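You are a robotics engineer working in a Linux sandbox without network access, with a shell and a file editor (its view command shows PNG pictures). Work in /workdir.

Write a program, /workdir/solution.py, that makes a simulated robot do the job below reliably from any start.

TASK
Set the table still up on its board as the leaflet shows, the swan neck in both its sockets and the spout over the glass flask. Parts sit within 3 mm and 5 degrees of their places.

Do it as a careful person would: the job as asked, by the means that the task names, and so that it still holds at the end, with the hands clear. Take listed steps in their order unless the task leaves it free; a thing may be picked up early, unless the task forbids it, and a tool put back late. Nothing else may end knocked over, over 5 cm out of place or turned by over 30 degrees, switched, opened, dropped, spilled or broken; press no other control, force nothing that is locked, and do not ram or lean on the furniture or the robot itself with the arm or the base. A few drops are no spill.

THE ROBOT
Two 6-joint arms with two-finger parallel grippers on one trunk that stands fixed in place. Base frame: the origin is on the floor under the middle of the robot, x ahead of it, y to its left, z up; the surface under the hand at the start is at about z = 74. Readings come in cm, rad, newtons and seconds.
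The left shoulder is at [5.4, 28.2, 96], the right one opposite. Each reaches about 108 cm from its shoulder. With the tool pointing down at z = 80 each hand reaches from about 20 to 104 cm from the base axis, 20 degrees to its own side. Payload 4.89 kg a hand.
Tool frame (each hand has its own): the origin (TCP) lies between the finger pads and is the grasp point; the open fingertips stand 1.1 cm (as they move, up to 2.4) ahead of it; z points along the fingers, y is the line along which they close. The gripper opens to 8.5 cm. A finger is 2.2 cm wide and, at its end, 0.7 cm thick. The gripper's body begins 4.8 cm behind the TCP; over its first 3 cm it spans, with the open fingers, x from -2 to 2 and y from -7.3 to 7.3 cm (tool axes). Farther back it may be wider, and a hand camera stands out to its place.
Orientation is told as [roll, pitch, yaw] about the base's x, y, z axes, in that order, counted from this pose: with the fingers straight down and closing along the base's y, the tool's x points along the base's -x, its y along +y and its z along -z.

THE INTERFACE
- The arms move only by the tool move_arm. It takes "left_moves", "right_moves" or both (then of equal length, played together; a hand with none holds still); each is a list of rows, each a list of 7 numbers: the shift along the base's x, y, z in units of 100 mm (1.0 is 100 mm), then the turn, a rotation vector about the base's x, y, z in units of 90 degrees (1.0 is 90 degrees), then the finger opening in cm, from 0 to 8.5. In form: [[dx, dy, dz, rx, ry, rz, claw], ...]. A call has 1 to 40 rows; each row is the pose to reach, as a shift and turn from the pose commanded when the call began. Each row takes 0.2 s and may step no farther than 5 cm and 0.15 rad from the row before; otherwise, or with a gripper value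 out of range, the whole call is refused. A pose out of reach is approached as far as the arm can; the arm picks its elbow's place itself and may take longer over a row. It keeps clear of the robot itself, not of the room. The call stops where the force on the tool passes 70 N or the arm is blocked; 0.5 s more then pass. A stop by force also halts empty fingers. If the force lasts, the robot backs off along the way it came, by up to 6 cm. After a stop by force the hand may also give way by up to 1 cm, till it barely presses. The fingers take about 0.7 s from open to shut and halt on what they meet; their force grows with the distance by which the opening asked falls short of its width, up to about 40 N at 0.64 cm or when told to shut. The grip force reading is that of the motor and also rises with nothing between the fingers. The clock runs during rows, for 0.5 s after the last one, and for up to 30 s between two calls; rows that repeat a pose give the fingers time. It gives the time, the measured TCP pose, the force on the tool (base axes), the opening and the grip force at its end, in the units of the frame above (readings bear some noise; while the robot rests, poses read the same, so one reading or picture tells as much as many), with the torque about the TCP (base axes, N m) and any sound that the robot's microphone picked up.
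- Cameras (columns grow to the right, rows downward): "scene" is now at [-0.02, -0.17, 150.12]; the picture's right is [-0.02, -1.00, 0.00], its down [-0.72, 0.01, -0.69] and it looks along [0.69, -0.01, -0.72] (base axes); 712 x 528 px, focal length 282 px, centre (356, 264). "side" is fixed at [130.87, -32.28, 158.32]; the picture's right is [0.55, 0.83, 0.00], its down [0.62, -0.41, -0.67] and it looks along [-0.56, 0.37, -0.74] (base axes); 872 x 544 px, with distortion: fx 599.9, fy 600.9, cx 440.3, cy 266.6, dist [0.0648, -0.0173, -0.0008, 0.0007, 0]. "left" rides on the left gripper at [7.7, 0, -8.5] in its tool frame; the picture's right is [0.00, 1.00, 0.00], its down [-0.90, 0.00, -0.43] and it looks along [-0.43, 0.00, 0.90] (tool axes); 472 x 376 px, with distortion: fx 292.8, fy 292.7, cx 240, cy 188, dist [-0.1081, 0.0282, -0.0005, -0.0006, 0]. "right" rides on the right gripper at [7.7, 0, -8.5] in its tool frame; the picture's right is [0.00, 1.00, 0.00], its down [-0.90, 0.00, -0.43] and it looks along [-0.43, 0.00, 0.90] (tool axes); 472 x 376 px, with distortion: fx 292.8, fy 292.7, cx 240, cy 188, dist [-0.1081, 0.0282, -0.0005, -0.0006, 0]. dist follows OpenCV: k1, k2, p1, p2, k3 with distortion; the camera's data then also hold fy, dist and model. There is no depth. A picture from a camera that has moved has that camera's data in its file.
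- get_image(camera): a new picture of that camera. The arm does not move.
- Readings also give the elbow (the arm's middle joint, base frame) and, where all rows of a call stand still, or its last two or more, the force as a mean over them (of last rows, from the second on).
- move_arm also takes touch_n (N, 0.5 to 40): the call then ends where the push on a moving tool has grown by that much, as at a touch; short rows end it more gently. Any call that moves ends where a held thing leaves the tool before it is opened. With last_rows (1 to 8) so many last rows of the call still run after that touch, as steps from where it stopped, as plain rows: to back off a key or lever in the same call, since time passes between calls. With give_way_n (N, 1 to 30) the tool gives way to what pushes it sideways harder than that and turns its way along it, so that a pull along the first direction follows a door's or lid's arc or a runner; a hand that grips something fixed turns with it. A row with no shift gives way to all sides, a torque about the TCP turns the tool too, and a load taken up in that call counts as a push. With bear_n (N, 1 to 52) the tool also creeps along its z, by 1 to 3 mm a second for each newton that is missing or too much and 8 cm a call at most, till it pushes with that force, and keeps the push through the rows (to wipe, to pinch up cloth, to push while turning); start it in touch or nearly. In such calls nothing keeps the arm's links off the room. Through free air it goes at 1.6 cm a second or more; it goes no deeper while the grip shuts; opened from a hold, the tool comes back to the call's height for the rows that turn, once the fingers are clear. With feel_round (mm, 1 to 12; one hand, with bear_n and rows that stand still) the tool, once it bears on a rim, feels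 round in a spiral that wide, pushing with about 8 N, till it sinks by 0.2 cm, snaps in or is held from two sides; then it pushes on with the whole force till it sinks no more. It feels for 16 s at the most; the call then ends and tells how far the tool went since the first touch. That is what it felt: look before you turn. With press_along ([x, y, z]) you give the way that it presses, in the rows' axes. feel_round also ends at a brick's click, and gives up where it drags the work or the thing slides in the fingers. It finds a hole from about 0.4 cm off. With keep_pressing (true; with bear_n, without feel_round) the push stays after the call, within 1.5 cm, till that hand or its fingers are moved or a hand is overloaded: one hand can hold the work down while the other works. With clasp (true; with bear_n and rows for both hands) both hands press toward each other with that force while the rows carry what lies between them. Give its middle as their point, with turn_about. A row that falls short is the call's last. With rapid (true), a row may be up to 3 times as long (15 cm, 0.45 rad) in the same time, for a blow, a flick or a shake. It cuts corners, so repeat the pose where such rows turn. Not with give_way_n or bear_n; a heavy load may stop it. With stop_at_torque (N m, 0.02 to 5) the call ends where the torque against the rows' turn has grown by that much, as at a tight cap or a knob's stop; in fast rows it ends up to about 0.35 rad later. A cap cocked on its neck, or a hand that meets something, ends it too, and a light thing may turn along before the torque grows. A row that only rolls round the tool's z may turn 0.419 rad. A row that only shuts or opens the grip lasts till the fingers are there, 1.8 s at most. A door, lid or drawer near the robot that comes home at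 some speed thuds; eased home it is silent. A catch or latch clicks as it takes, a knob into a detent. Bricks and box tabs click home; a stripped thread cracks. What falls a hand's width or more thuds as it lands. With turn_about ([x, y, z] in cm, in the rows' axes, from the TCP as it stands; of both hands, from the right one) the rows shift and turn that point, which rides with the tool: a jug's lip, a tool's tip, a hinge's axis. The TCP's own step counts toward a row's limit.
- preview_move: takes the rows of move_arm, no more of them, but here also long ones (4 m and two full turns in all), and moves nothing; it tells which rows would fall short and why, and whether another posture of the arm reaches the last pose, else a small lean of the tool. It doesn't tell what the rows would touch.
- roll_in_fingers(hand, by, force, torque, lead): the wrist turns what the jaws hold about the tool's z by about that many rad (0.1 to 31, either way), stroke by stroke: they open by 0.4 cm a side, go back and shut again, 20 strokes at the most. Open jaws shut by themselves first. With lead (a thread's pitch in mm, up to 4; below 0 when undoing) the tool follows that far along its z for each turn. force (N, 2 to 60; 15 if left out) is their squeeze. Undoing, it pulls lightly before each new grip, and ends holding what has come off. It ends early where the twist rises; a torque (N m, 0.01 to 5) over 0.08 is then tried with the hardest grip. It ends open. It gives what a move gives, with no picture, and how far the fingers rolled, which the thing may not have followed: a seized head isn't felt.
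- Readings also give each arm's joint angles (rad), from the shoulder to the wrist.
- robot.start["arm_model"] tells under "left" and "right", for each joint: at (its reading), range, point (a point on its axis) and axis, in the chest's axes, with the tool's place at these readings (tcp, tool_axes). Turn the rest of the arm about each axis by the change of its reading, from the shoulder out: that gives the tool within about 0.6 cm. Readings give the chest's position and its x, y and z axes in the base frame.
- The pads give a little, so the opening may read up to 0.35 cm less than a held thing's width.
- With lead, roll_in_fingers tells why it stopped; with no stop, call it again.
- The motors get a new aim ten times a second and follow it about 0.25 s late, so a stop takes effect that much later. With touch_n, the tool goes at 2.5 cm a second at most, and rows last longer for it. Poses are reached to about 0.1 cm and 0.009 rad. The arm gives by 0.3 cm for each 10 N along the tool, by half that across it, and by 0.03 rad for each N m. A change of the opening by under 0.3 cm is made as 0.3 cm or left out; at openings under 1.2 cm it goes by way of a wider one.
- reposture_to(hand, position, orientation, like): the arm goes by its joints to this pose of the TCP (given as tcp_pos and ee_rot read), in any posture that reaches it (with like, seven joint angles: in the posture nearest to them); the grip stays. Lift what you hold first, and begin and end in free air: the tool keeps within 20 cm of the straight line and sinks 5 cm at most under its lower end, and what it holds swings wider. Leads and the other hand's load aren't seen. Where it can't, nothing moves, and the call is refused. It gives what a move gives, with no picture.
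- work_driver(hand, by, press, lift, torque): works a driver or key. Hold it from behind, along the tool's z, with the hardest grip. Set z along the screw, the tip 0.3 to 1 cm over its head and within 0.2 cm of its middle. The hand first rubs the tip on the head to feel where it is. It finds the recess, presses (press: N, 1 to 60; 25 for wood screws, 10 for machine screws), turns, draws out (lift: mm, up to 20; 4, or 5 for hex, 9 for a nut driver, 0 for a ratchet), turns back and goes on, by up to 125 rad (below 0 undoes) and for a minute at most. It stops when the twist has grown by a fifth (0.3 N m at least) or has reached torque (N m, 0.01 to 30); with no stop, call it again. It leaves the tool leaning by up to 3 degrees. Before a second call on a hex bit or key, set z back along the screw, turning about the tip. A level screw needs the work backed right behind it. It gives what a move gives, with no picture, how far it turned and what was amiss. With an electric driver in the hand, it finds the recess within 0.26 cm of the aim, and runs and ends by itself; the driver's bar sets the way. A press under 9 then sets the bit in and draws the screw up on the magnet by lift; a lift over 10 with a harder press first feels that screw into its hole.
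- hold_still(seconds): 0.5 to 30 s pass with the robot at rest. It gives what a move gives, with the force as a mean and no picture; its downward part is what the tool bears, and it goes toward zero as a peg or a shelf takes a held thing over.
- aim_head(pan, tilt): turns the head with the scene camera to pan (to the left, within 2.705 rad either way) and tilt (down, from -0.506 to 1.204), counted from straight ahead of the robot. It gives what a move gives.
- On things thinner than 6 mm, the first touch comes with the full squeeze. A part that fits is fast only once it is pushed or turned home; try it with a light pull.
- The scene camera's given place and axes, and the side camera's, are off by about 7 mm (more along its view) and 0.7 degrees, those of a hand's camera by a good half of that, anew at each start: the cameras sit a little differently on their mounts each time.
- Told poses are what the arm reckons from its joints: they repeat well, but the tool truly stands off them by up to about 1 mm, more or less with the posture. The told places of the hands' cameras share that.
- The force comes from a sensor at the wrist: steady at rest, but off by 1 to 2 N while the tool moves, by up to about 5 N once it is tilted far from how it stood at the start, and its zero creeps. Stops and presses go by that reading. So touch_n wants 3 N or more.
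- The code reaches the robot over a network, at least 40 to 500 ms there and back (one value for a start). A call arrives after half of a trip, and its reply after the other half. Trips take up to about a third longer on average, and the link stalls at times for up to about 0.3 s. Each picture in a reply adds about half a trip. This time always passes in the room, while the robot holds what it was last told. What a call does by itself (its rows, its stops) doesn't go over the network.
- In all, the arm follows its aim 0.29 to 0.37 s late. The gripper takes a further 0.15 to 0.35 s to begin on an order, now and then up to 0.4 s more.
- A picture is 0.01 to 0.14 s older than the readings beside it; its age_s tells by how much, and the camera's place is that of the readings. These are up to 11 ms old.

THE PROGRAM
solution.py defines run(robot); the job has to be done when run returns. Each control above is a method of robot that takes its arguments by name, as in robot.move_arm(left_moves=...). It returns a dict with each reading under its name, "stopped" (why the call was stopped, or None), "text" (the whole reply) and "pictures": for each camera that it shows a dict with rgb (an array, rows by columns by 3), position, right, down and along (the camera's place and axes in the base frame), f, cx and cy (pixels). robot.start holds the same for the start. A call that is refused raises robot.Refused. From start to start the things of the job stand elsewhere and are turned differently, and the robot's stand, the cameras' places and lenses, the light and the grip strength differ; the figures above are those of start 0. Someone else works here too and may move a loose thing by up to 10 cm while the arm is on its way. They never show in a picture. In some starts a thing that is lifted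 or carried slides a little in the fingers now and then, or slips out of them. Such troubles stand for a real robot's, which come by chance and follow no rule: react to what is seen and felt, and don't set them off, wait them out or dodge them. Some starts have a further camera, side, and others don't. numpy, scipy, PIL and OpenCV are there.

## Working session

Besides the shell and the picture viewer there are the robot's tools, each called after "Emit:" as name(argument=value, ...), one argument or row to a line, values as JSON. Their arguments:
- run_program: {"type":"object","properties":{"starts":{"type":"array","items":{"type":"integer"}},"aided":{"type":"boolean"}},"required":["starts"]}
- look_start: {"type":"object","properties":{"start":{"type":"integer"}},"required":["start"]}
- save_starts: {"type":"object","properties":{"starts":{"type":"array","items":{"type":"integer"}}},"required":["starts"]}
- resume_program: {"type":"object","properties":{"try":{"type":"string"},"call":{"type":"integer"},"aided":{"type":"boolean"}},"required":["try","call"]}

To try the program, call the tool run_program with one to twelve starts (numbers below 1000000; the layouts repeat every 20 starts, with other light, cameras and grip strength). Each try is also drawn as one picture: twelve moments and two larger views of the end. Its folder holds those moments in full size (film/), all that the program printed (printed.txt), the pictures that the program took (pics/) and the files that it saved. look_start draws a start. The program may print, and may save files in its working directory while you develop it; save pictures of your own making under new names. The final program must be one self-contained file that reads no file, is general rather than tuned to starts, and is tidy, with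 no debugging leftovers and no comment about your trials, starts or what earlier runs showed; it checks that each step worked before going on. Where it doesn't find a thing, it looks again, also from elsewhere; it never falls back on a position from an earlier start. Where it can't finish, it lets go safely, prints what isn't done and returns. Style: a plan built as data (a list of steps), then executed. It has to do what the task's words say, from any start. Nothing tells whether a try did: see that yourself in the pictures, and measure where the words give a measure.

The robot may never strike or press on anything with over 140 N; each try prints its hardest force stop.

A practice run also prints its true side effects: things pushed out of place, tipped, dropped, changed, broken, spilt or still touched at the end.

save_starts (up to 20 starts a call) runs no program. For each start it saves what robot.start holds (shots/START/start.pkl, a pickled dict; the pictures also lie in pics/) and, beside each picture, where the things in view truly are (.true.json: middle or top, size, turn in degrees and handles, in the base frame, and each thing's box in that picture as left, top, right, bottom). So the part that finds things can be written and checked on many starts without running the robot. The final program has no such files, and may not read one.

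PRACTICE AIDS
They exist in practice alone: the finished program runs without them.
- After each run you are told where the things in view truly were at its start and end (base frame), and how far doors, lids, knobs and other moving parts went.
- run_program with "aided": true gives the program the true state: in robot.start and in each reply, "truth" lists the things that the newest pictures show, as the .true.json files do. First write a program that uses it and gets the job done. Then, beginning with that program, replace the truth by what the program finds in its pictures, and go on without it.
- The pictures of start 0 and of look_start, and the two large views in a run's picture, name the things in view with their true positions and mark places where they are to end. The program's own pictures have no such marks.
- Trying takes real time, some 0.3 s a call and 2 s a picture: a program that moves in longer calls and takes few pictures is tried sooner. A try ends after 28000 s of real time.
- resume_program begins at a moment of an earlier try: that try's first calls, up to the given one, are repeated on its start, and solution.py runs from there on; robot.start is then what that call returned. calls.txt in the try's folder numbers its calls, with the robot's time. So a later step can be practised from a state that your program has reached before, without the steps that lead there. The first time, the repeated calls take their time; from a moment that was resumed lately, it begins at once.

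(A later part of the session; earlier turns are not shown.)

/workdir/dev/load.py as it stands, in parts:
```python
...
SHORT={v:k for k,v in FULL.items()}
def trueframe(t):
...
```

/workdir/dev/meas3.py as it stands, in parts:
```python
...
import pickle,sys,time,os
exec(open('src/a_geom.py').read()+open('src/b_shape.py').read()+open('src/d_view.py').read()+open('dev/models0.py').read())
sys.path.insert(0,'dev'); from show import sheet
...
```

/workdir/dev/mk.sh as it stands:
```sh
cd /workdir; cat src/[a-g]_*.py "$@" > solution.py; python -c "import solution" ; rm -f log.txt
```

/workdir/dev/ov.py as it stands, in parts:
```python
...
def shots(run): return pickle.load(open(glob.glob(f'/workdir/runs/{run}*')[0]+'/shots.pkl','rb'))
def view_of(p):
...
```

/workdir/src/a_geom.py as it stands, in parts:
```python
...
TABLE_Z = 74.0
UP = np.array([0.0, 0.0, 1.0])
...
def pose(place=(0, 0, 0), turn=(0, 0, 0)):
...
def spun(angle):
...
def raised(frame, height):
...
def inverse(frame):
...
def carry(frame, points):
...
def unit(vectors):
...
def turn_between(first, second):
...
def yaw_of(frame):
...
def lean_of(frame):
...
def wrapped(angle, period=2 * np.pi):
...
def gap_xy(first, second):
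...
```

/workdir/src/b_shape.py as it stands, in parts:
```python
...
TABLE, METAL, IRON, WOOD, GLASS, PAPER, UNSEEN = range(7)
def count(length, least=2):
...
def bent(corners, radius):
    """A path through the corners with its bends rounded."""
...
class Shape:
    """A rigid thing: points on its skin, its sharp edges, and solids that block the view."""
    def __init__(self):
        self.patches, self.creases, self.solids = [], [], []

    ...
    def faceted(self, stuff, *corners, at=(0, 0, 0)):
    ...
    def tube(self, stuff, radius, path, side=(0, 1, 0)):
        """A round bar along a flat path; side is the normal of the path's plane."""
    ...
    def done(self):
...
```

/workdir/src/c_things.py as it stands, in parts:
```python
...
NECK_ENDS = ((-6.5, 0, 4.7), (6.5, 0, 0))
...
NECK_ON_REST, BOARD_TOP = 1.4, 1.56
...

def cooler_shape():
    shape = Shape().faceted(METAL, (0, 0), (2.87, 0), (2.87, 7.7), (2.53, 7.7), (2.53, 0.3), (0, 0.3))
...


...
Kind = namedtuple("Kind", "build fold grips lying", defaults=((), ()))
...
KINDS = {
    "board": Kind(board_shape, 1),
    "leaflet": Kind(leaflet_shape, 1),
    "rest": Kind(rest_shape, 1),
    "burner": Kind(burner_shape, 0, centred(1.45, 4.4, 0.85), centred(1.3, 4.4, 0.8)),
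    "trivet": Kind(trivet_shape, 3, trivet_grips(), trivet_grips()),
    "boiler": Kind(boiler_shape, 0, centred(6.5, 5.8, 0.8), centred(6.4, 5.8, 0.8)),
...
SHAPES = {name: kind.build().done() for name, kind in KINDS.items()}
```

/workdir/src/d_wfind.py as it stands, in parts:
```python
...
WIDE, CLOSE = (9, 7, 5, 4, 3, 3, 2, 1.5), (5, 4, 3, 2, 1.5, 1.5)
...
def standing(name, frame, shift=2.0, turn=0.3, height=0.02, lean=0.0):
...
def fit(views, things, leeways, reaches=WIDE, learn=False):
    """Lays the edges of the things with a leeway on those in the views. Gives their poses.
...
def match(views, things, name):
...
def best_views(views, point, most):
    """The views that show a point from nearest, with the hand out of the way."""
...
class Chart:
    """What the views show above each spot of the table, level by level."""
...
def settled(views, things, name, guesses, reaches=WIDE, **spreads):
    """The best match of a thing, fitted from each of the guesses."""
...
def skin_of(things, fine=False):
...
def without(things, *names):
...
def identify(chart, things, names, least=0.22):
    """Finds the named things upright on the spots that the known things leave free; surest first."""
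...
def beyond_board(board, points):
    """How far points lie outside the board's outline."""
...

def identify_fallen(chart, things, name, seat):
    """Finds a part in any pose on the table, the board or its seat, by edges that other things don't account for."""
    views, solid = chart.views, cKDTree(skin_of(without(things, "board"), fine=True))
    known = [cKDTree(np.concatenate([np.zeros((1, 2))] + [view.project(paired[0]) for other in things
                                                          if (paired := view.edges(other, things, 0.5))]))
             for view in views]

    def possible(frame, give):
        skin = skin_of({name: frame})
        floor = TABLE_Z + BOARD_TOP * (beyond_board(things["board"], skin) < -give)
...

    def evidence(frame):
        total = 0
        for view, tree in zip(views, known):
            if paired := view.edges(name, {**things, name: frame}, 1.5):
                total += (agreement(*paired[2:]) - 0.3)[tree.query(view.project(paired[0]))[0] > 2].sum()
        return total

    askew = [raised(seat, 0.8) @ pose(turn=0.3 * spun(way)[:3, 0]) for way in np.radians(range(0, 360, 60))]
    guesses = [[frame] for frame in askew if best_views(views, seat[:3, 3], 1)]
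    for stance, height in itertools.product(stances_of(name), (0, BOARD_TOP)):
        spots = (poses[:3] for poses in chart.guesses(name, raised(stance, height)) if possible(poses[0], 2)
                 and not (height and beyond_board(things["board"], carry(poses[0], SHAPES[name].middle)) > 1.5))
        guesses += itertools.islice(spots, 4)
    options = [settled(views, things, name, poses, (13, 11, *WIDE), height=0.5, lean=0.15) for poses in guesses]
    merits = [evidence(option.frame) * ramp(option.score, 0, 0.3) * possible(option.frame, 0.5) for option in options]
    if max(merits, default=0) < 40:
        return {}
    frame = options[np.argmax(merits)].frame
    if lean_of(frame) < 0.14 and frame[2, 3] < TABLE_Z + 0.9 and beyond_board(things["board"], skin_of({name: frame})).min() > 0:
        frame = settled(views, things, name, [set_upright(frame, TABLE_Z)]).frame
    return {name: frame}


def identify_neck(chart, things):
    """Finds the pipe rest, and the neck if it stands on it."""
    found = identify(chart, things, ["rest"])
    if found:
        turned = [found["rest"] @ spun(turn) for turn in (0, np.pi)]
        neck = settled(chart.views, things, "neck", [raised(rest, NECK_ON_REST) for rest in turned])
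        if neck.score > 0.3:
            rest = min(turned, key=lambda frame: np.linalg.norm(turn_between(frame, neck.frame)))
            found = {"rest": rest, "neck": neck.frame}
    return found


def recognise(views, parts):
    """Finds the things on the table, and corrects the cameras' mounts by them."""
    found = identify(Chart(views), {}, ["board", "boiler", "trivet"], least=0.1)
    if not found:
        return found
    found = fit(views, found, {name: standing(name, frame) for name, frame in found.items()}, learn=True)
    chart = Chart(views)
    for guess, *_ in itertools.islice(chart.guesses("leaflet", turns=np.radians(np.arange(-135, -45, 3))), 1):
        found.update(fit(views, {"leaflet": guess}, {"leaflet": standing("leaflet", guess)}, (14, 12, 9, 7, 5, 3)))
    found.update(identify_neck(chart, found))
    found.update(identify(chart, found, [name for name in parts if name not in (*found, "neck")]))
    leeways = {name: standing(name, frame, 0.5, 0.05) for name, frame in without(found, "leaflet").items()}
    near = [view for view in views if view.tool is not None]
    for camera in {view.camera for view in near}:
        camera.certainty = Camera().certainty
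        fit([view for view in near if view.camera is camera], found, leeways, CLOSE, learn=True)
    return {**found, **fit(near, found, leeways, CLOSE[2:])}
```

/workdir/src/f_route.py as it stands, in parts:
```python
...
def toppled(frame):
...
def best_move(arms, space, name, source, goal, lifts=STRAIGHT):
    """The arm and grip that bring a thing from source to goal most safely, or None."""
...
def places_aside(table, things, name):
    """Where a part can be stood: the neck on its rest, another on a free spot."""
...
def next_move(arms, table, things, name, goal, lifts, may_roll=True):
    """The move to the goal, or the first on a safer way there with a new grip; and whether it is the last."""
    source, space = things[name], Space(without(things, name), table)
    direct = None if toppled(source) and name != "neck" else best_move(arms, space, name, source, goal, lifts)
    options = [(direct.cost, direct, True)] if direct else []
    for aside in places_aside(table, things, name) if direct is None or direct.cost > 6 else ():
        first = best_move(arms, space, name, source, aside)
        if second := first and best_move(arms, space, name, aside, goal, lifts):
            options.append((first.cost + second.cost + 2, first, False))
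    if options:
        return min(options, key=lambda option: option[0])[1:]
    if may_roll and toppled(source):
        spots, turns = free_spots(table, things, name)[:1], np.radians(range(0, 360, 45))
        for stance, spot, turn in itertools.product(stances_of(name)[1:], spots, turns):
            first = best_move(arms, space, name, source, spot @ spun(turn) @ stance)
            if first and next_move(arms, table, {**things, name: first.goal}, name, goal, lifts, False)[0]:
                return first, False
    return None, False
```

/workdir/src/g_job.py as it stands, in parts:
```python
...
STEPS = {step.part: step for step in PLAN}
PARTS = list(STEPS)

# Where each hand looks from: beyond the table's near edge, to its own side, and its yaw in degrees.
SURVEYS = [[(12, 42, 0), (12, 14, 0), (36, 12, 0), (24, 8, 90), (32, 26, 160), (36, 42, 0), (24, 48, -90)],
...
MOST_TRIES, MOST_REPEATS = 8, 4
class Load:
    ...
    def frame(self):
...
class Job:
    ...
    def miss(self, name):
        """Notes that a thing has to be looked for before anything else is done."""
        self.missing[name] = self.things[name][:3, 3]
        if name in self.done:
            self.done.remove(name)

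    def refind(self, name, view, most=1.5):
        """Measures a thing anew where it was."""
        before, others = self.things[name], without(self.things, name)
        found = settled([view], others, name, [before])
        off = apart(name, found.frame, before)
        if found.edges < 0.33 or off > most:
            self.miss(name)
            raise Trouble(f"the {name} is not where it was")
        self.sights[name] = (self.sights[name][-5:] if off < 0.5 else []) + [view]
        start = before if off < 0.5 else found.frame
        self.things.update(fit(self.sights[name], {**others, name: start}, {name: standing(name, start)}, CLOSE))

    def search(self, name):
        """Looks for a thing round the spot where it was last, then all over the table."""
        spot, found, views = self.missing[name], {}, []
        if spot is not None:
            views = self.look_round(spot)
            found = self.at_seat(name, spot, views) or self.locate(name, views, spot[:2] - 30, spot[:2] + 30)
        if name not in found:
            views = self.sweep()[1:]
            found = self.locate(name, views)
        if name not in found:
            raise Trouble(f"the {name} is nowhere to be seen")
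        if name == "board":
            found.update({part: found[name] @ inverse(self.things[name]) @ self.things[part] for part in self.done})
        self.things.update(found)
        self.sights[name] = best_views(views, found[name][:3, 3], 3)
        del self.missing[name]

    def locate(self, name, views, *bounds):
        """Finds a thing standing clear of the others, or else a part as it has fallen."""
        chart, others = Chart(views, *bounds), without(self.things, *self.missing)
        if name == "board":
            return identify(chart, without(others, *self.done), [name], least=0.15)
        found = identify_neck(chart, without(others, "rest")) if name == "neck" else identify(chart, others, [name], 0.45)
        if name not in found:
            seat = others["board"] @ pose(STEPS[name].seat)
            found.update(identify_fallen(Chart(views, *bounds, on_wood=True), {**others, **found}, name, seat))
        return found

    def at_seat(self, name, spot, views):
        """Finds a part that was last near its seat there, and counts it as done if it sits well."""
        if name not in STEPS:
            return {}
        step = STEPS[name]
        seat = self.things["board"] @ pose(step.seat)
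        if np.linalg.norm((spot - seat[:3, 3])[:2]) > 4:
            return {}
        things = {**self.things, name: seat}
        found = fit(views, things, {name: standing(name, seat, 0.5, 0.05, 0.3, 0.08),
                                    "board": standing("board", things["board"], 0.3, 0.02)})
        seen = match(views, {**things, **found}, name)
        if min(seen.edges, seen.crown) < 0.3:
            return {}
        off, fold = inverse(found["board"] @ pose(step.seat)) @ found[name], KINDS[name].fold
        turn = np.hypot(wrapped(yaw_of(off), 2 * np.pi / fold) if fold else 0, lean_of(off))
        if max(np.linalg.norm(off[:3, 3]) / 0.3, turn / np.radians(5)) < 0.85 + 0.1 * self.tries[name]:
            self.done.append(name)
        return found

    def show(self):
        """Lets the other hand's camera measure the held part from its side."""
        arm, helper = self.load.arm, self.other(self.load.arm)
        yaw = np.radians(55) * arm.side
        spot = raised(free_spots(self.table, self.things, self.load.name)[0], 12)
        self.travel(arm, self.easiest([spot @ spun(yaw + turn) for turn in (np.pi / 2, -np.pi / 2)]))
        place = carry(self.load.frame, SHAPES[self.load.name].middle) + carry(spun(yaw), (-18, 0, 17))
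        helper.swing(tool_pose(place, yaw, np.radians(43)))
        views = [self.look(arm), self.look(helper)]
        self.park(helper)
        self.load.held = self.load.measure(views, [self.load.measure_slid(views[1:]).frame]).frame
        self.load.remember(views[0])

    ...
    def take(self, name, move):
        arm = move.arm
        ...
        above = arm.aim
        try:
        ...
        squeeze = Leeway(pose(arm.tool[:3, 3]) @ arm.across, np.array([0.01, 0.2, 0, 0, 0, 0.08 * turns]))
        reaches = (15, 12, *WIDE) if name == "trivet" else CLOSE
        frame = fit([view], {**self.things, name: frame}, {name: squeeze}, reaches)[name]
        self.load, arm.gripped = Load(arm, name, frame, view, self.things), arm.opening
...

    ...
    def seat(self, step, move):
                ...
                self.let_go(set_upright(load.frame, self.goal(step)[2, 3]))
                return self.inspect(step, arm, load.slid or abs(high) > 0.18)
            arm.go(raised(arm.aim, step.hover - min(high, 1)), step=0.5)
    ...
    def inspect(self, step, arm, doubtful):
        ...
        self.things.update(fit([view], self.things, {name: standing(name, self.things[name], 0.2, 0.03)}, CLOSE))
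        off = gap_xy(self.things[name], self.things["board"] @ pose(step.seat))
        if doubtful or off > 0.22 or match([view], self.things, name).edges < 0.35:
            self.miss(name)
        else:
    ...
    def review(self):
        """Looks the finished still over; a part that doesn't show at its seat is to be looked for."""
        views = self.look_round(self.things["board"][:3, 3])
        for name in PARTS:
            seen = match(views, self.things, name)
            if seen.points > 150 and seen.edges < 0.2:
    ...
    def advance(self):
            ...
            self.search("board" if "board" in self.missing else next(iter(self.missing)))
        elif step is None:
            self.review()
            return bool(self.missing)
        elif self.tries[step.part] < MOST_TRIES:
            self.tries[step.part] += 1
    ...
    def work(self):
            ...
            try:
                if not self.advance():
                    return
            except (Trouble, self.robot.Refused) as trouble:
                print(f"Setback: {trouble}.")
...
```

View /workdir/dev/a.png

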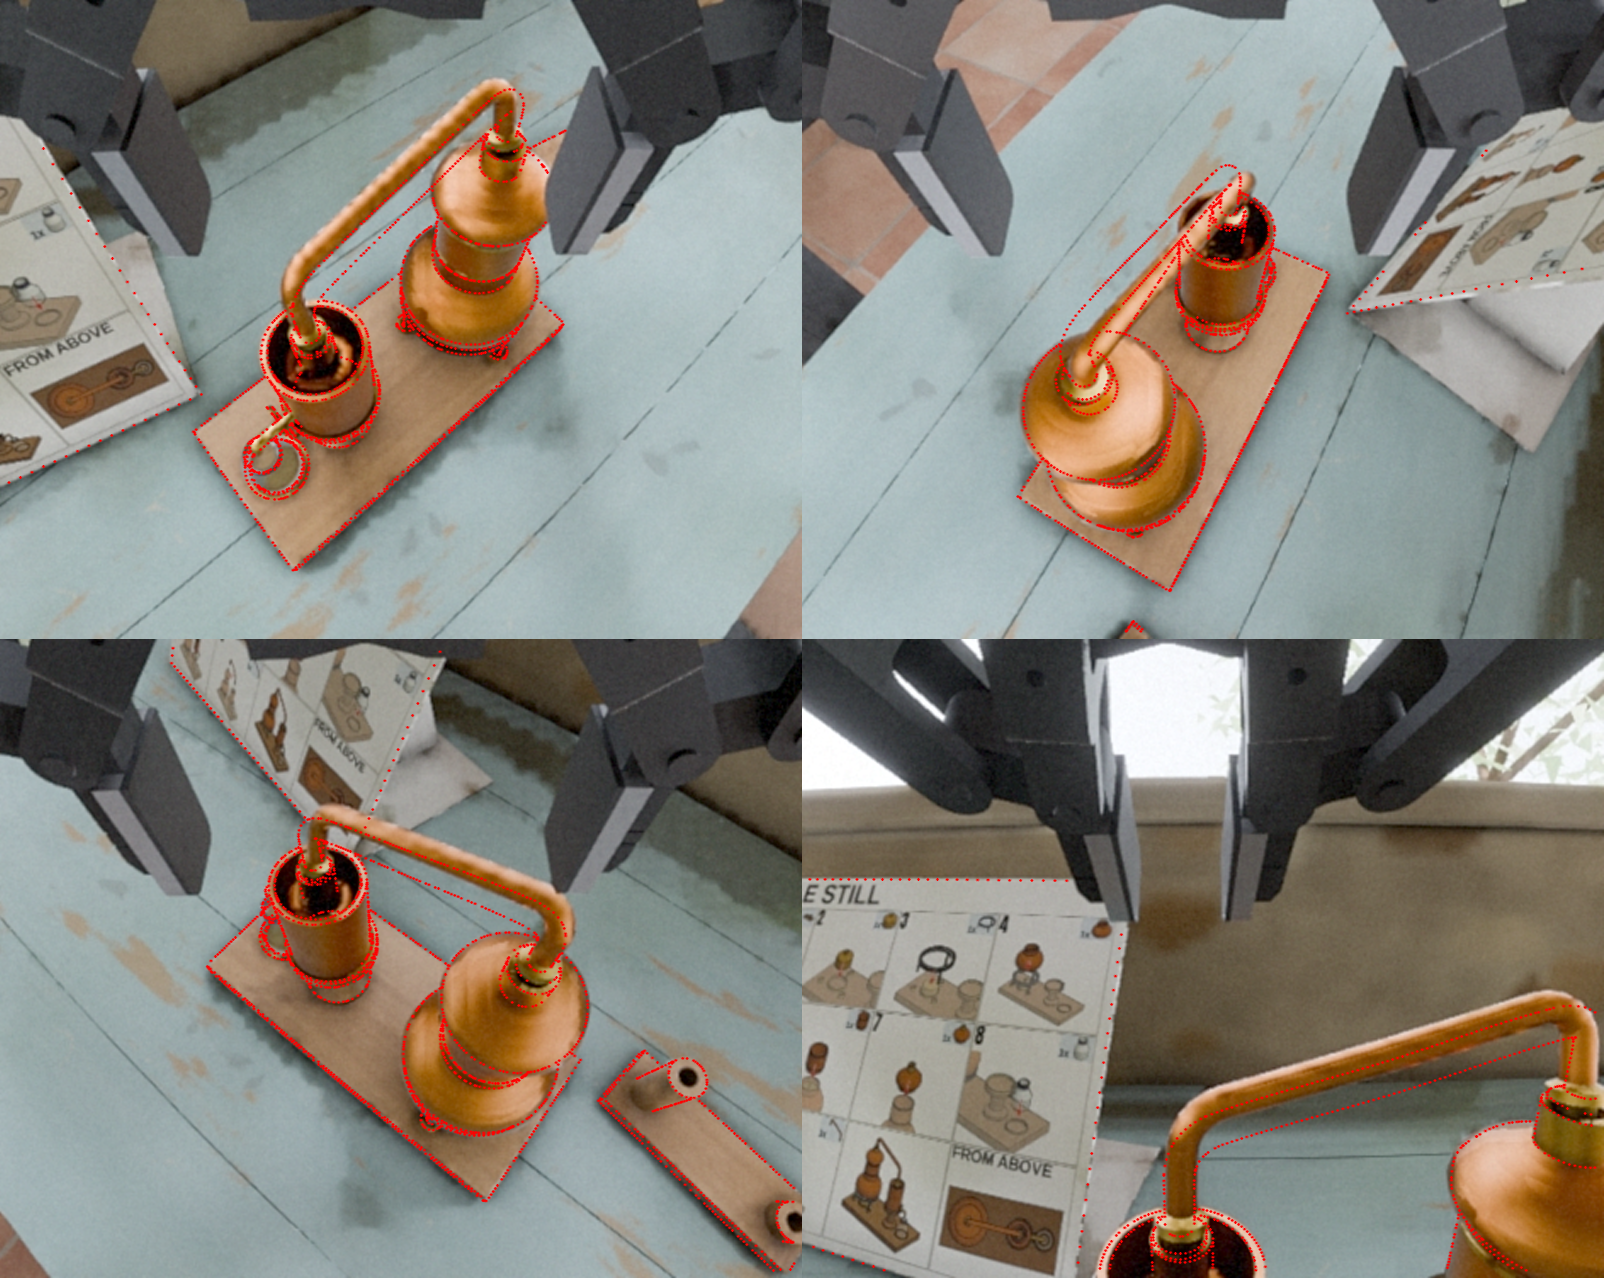

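```bash
cd /workdir && python - <<'E'
def rep(a,b):
    global s
    assert s.count(a)==1,(s.count(a),a)
    s=s.replace(a,b)
p='src/c_things.py'; s=open(p).read()
rep('''def cooler_shape():
    shape = Shape().faceted(''','''def spout_shape():
    return Shape().tube(METAL, 0.36, bent([(2.8, 0, 1.49), (5.94, 0, 1.27), (5.94, 0, 0.4)], 0.3))


def cooler_shape():
    shape = spout_shape().faceted(''')
rep('''    shape.faceted(METAL, (1.05, 6.5), (1.05, 8.94), (0.77, 8.94), (0.6, 8.68), (0.6, 6.5))
    return shape.tube(METAL, 0.36, bent([(2.8, 0, 1.49), (5.94, 0, 1.27), (5.94, 0, 0.4)], 0.3))
''','''    return shape.faceted(METAL, (1.05, 6.5), (1.05, 8.94), (0.77, 8.94), (0.61, 8.71), (0.61, 6.5))
''')
rep('''    "rest": Kind(rest_shape, 1),
''','''    "rest": Kind(rest_shape, 1),
    "spout": Kind(spout_shape, 1),
''')
open(p,'w').write(s)
p='src/b_shape.py'; s=open(p).read()
rep("self.patches, self.creases, self.solids = [], [], []","self.patches, self.solids = [], []\n        self.creases = [(*np.zeros((3, 0, 3)), np.zeros(0, int))]")
open(p,'w').write(s)

p='src/d_wfind.py'; s=open(p).read()
rep('''def identify_fallen(chart, things, name, seat):
    """Finds a part in any pose on the table, the board or its seat, by edges that other things don't account for."""''','''def identify_fallen(chart, things, name):
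    """Finds a part in any pose on the table or the board, by edges that the other things don't account for."""''')
rep('''    askew = [raised(seat, 0.8) @ pose(turn=0.3 * spun(way)[:3, 0]) for way in np.radians(range(0, 360, 60))]
    guesses = [[frame] for frame in askew if best_views(views, seat[:3, 3], 1)]
''','''    guesses = []
''')
rep('''    frame = options[np.argmax(merits)].frame
    if lean_of(frame) < 0.14 and frame[2, 3] < TABLE_Z + 0.9 and beyond_board(things["board"], skin_of({name: frame})).min() > 0:
''','''    frame = options[np.argmax(merits)].frame
    if lean_of(frame) < 0.14 and beyond_board(things["board"], skin_of({name: frame})).min() > 0:
''')
i=s.index("def identify_neck("); j=s.index("def recognise(")
s=s[:i]+'''def askew(name, seat):
    """Ways in which a part may sit badly: the neck leaning in its sockets, another part caught on a rim."""
    if name == "neck":
        high, low = np.add(NECK_ENDS, 1.2 * UP)
        return [seat @ pose(low, unit(high - low) * lean) @ pose(-low) for lean in (-0.24, -0.12, 0.12, 0.24)]
    return [raised(seat, 0.8) @ pose(turn=0.3 * spun(way)[:3, 0]) for way in np.radians(range(0, 360, 60))]


def find_seated(views, things, name, seats):
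    """The best match of a part at one of the seats: upright, or askew where that shows clearly better."""
    upright = settled(views, things, name, seats, shift=0.7, turn=0.1)
    guesses = [frame for seat in seats for frame in (seat, *askew(name, seat))]
    leaning = settled(views, things, name, guesses, shift=0.7, turn=0.1, height=0.4, lean=0.1)
    return leaning if leaning.edges > 1.15 * upright.edges else upright


def identify_neck(chart, things):
    """Finds the pipe rest, and the neck if it stands on it."""
    found = identify(chart, things, ["rest"])
    if found:
        turned = [found["rest"] @ spun(turn) for turn in (0, np.pi)]
        neck = find_seated(chart.views, things, "neck", [raised(rest, NECK_ON_REST) for rest in turned])
        if neck.score > 0.3:
            rest = min(turned, key=lambda frame: np.linalg.norm(turn_between(frame, neck.frame)))
            found = {"rest": rest, "neck": neck.frame}
    return found


def spout_match(views, things, frame):
    return match(views, {**things, "cooler": frame, "spout": frame}, "spout")


def aim_spout(views, things, frame):
    """The cooler's pose, turned about its axis till the spout lies where the views show it."""
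    views = best_views(views, frame[:3, 3], 5)
    turned = [frame @ spun(turn) for turn in np.radians(range(0, 360, 2))]
    return max((spout_match(views, things, frame) for frame in turned), key=lambda found: found.evidence).frame


def borne_out(views, things, name, least):
    """Whether the views show a thing's edges at its pose; of the cooler, those of the spout too."""
    if name == "cooler" and (spout := spout_match(views, things, things[name])).points > 20 and spout.edges < 0.25:
        return False
    return match(views, things, name).edges > least


'''+s[j:]
rep('''    return {**found, **fit(near, found, leeways, CLOSE[2:])}''','''    found.update(fit(near, found, leeways, CLOSE[2:]))
    if "cooler" in found:
        found["cooler"] = aim_spout(near, found, found["cooler"])
    return found''')
open(p,'w').write(s)

p='src/f_route.py'; s=open(p).read()
rep('''    direct = None if toppled(source) and name != "neck" else best_move(arms, space, name, source, goal, lifts)
    options = [(direct.cost, direct, True)] if direct else []
    for aside in places_aside(table, things, name) if direct is None or direct.cost > 6 else ():
''','''    direct = best_move(arms, space, name, source, goal, lifts)
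    options = [(direct.cost + 20 * toppled(source), direct, True)] if direct else []
    for aside in () if options and options[0][0] < 6 else places_aside(table, things, name):
''')
open(p,'w').write(s)

p='src/g_job.py'; s=open(p).read()
rep("if found.edges < 0.33 or off > most:","if off > most or not borne_out([view], {**others, name: found.frame}, name, 0.33):")
rep('''        if name == "board":
            found.update({part: found[name] @ inverse(self.things[name]) @ self.things[part] for part in self.done})
        self.things.update(found)
        self.sights[name] = best_views(views, found[name][:3, 3], 3)
        del self.missing[name]
''','''        if name == "board":
            found.update({part: found[name] @ inverse(self.things[name]) @ self.things[part] for part in self.done})
        self.things.update(found)
        if name == "cooler":
            self.things[name] = aim_spout(views, self.things, found[name])
        self.sights[name] = best_views(views, found[name][:3, 3], 3)
        del self.missing[name]
        if name in STEPS and self.misfit(STEPS[name]) < 0.85 + 0.1 * self.tries[name]:
            self.done.append(name)
''')
rep('''            seat = others["board"] @ pose(STEPS[name].seat)
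            found.update(identify_fallen(Chart(views, *bounds, on_wood=True), {**others, **found}, name, seat))
''','''            found.update(identify_fallen(Chart(views, *bounds, on_wood=True), {**others, **found}, name))
''')
i=s.index("    def at_seat("); j=s.index("    def show(")
s=s[:i]+'''    def at_seat(self, name, spot, views):
        """Finds a part that was last near its seat there, and measures the board in the same views."""
        board = self.things.get("board")
        if name not in STEPS or gap_xy(pose(spot), board @ pose(STEPS[name].seat)) > 4:
            return {}
        seat, others = pose(STEPS[name].seat), without(self.things, name)
        found = fit(views, {**others, name: board @ seat}, {"board": standing("board", board, 0.3, 0.02)})
        seen = find_seated(views, {**others, **found}, name, [found["board"] @ seat])
        return {**found, name: seen.frame} if min(seen.edges, seen.crown) > 0.3 else {}

    def misfit(self, step):
        """How far a part is from its seat, as a share of what is allowed."""
        off, fold = inverse(self.things["board"] @ pose(step.seat)) @ self.things[step.part], KINDS[step.part].fold
        turn = np.hypot(wrapped(yaw_of(off), 2 * np.pi / fold) if fold else 0, lean_of(off))
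        return max(np.linalg.norm(off[:3, 3]) / MOST_SHIFT, turn / MOST_TURN)

'''+s[j:]
rep('''PARTS = list(STEPS)
''','''PARTS = list(STEPS)
MOST_SHIFT, MOST_TURN = 0.3, np.radians(5)
''')
rep('''        reaches = (15, 12, *WIDE) if name == "trivet" else CLOSE
''','''        reaches = (15, 12, *WIDE) if name == "trivet" or toppled(frame) else CLOSE
''')
rep('''load.slid or abs(high) > 0.18)''','''load.slid or abs(high) > 0.18 or step.part == "neck")''')
rep('''        off = gap_xy(self.things[name], self.things["board"] @ pose(step.seat))
        if doubtful or off > 0.22 or match([view], self.things, name).edges < 0.35:
''','''        if doubtful or self.misfit(step) > 0.75 or not borne_out([view], self.things, name, 0.35):
''')
rep('''        """Looks the finished still over; a part that doesn't show at its seat is to be looked for."""''','''        """Looks the finished still over, and counts no part as done that plainly doesn't show at its seat."""''')
rep('''                self.miss(name)

    def advance''','''                self.done.remove(name)

    def advance''')
rep('''        elif step is None:
            self.review()
            return bool(self.missing)
        elif self.tries[step.part] < MOST_TRIES:''','''        elif step and self.tries[step.part] < MOST_TRIES:''')
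rep('''                if not self.advance():
                    return
''','''                if not self.advance():
                    return self.review()
''')
rep('''        for name in PARTS:
            seen = match(views, self.things, name)''','''        for name in list(self.done):
            seen = match(views, self.things, name)''')
open(p,'w').write(s)
E
sh dev/mk.sh
cat > /tmp/t16.py <<'E'
exec(open('/workdir/dev/ov.py').read().split("if __name__")[0])
def rounds(run):
    S=shots(run); i=0
    while i<len(S):
        if S[i]['tag'].endswith('look_round') and i+2<len(S):
            P=S[i:i+3]; i+=3; yield i-3,P,{SHORT[t['name']]:t for p in P for t in p['truth'] if t['name'] in SHORT}
        else: i+=1
for d in sys.argv[1:]:
  for i,P,tt in rounds(os.path.basename(d)):
    name=P[0]['part']; V=[view_of(p) for p in P]; T=dict(P[0]['things']); t0=time.time()
    if name not in tt or 'board' not in T: continue
    t=tt[name]; seat=T['board']@pose(STEPS[name].seat); msg=''
    if np.linalg.norm(carry(seat,SHAPES[name].middle)-t['centre'])<3:
        J=Job.__new__(Job); J.things=T; f=J.at_seat(name,seat[:3,3],V)
        if f:
            J.things={**T,**f}
            if name=='cooler': J.things[name]=aim_spout(V,J.things,f[name]); msg='spout %.2f '%spout_match(V,J.things,J.things[name]).edges
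            msg+='seat misfit %.2f lean %.0f e%.2f'%(J.misfit(STEPS[name]),np.degrees(lean_of(f[name])),match(V,J.things,name).edges)
        else: msg='seat NONE'
    elif name=='cooler' and t['tilt']==0:
        f=aim_spout(V,without(T,name),trueframe(t)@spun(1.01)); m=spout_match(V,T,f); msg='spout err %.1f e%.2f n%d'%(np.degrees(wrapped(yaw_of(f)))-t['yaw'],m.edges,m.points)
    elif name=='neck' and t['tilt']<20:
        c=np.array(t['centre'][:2]); f=identify_neck(Chart(V,c-30,c+30),without(T,'neck','rest'))
        msg='rest '+('NONE' if 'neck' not in f else 'lean %.0f d %s e%.2f'%(np.degrees(lean_of(f['neck'])),(carry(f['neck'],SHAPES['neck'].middle)-t['centre']).round(1),match(V,f,'neck').edges))
    if msg: print(os.path.basename(d),i,name,'true tilt',t['tilt'],msg,'%.0fs'%(time.time()-t0),flush=True)
E
(python /tmp/t16.py runs/022* > /tmp/o1.txt 2>&1 & python /tmp/t16.py runs/019* runs/021* > /tmp/o2.txt 2>&1; wait); cat /tmp/o1.txt /tmp/o2.txt
```

```text
022_start21 66 column true tilt 0 seat misfit 0.30 lean 0 e0.58 3s
022_start21 91 cooler true tilt 0 spout 0.77 seat misfit 0.20 lean 0 e0.63 5s
022_start21 108 neck true tilt 14 seat misfit 3.10 lean 15 e0.68 2s
022_start24 107 neck true tilt 0 seat misfit 0.51 lean 0 e0.62 2s
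022_start25 78 cooler true tilt 0 spout err 1.9 e0.63 n37 2s
022_start25 88 cooler true tilt 0 spout 0.66 seat misfit 10.43 lean 0 e0.51 4s
022_start25 117 neck true tilt 0 seat misfit 0.24 lean 0 e0.47 1s
022_start28 85 cooler true tilt 0 spout err -0.1 e0.80 n53 3s
022_start28 114 neck true tilt 7 rest lean 7 d [ 0.   0.1 -0.3] e0.79 6s
022_start28 132 neck true tilt 7 rest lean 7 d [-0.   0.1 -0.2] e0.79 4s
022_start28 150 neck true tilt 7 rest lean 7 d [-0.   0.1 -0.2] e0.82 5s
022_start28 168 neck true tilt 7 rest lean 7 d [-0.   0.1 -0.3] e0.80 4s
019_start0 30 trivet true tilt 0 seat misfit 0.17 lean 0 e0.75 3s
019_start0 55 column true tilt 0 seat misfit 0.27 lean 0 e0.54 2s
019_start0 90 neck true tilt 0 seat misfit 0.35 lean 0 e0.53 2s
019_start3 35 trivet true tilt 0 seat misfit 0.35 lean 0 e0.71 2s
019_start3 92 cooler true tilt 0 spout 0.77 seat misfit 0.44 lean 0 e0.51 5s
019_start3 102 neck true tilt 0 seat misfit 0.40 lean 0 e0.67 1s
019_start5 54 column true tilt 0 seat misfit 0.12 lean 0 e0.52 2s
019_start7 43 sieve true tilt 0 seat misfit 0.17 lean 0 e0.69 1s
019_start9 64 dome true tilt 0 seat misfit 0.33 lean 0 e0.69 2s
019_start9 82 cooler true tilt 0 spout 0.70 seat misfit 0.37 lean 0 e0.65 5s
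021_start21 58 sieve true tilt 0 seat misfit 0.64 lean 0 e0.63 2s
021_start21 113 flask true tilt 0 seat misfit 0.17 lean 0 e0.60 1s
021_start21 119 cooler true tilt 0 spout err -0.1 e0.77 n73 2s
021_start21 125 cooler true tilt 0 spout err -0.1 e0.76 n76 2s
021_start21 133 cooler true tilt 0 spout err -0.1 e0.76 n76 2s
021_start21 149 cooler true tilt 0 spout err -0.1 e0.69 n84 2s
021_start21 155 cooler true tilt 0 spout err 1.9 e0.71 n75 2s
021_start26 107 cooler true tilt 0 spout err 1.9 e0.71 n27 2s
021_start26 122 neck true tilt 0 rest lean 0 d [-0.  -0.1 -0.1] e0.87 5s
021_start26 132 neck true tilt 0 seat misfit 0.45 lean 0 e0.74 2s
```

```bash
cd /workdir; ls; wc -l src/*.py dev/*.py solution.py; cat dev/mk.sh
```

```text
dev
pics
runs
shots
solution.py
src
start0
    80 src/a_geom.py
   162 src/b_shape.py
   159 src/c_things.py
   171 src/d_view.py
   355 src/d_wfind.py
   143 src/e_arm.py
   162 src/f_route.py
   471 src/g_job.py
     2 dev/all.py
    66 dev/ba.py
    37 dev/base.py
    34 dev/col.py
    17 dev/det.py
    12 dev/det2.py
    27 dev/det3.py
    15 dev/drop.py
    88 dev/hooks.py
    24 dev/inhand.py
    16 dev/load.py
    80 dev/meas.py
     7 dev/meas2.py
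    84 dev/meas3.py
    40 dev/models0.py
     9 dev/mont.py
    26 dev/ov.py
    22 dev/plan.py
    15 dev/scan.py
    11 dev/show.py
    18 dev/side.py
  1316 dev/sol_v1_hooks.py
    17 dev/stray.py
    18 dev/survey_run.py
    11 dev/tab.py
     8 dev/tip.py
    25 dev/topple.py
  1703 solution.py
  5451 total
cd /workdir; cat src/[a-g]_*.py "$@" > solution.py; python -c "import solution" ; rm -f log.txt
```

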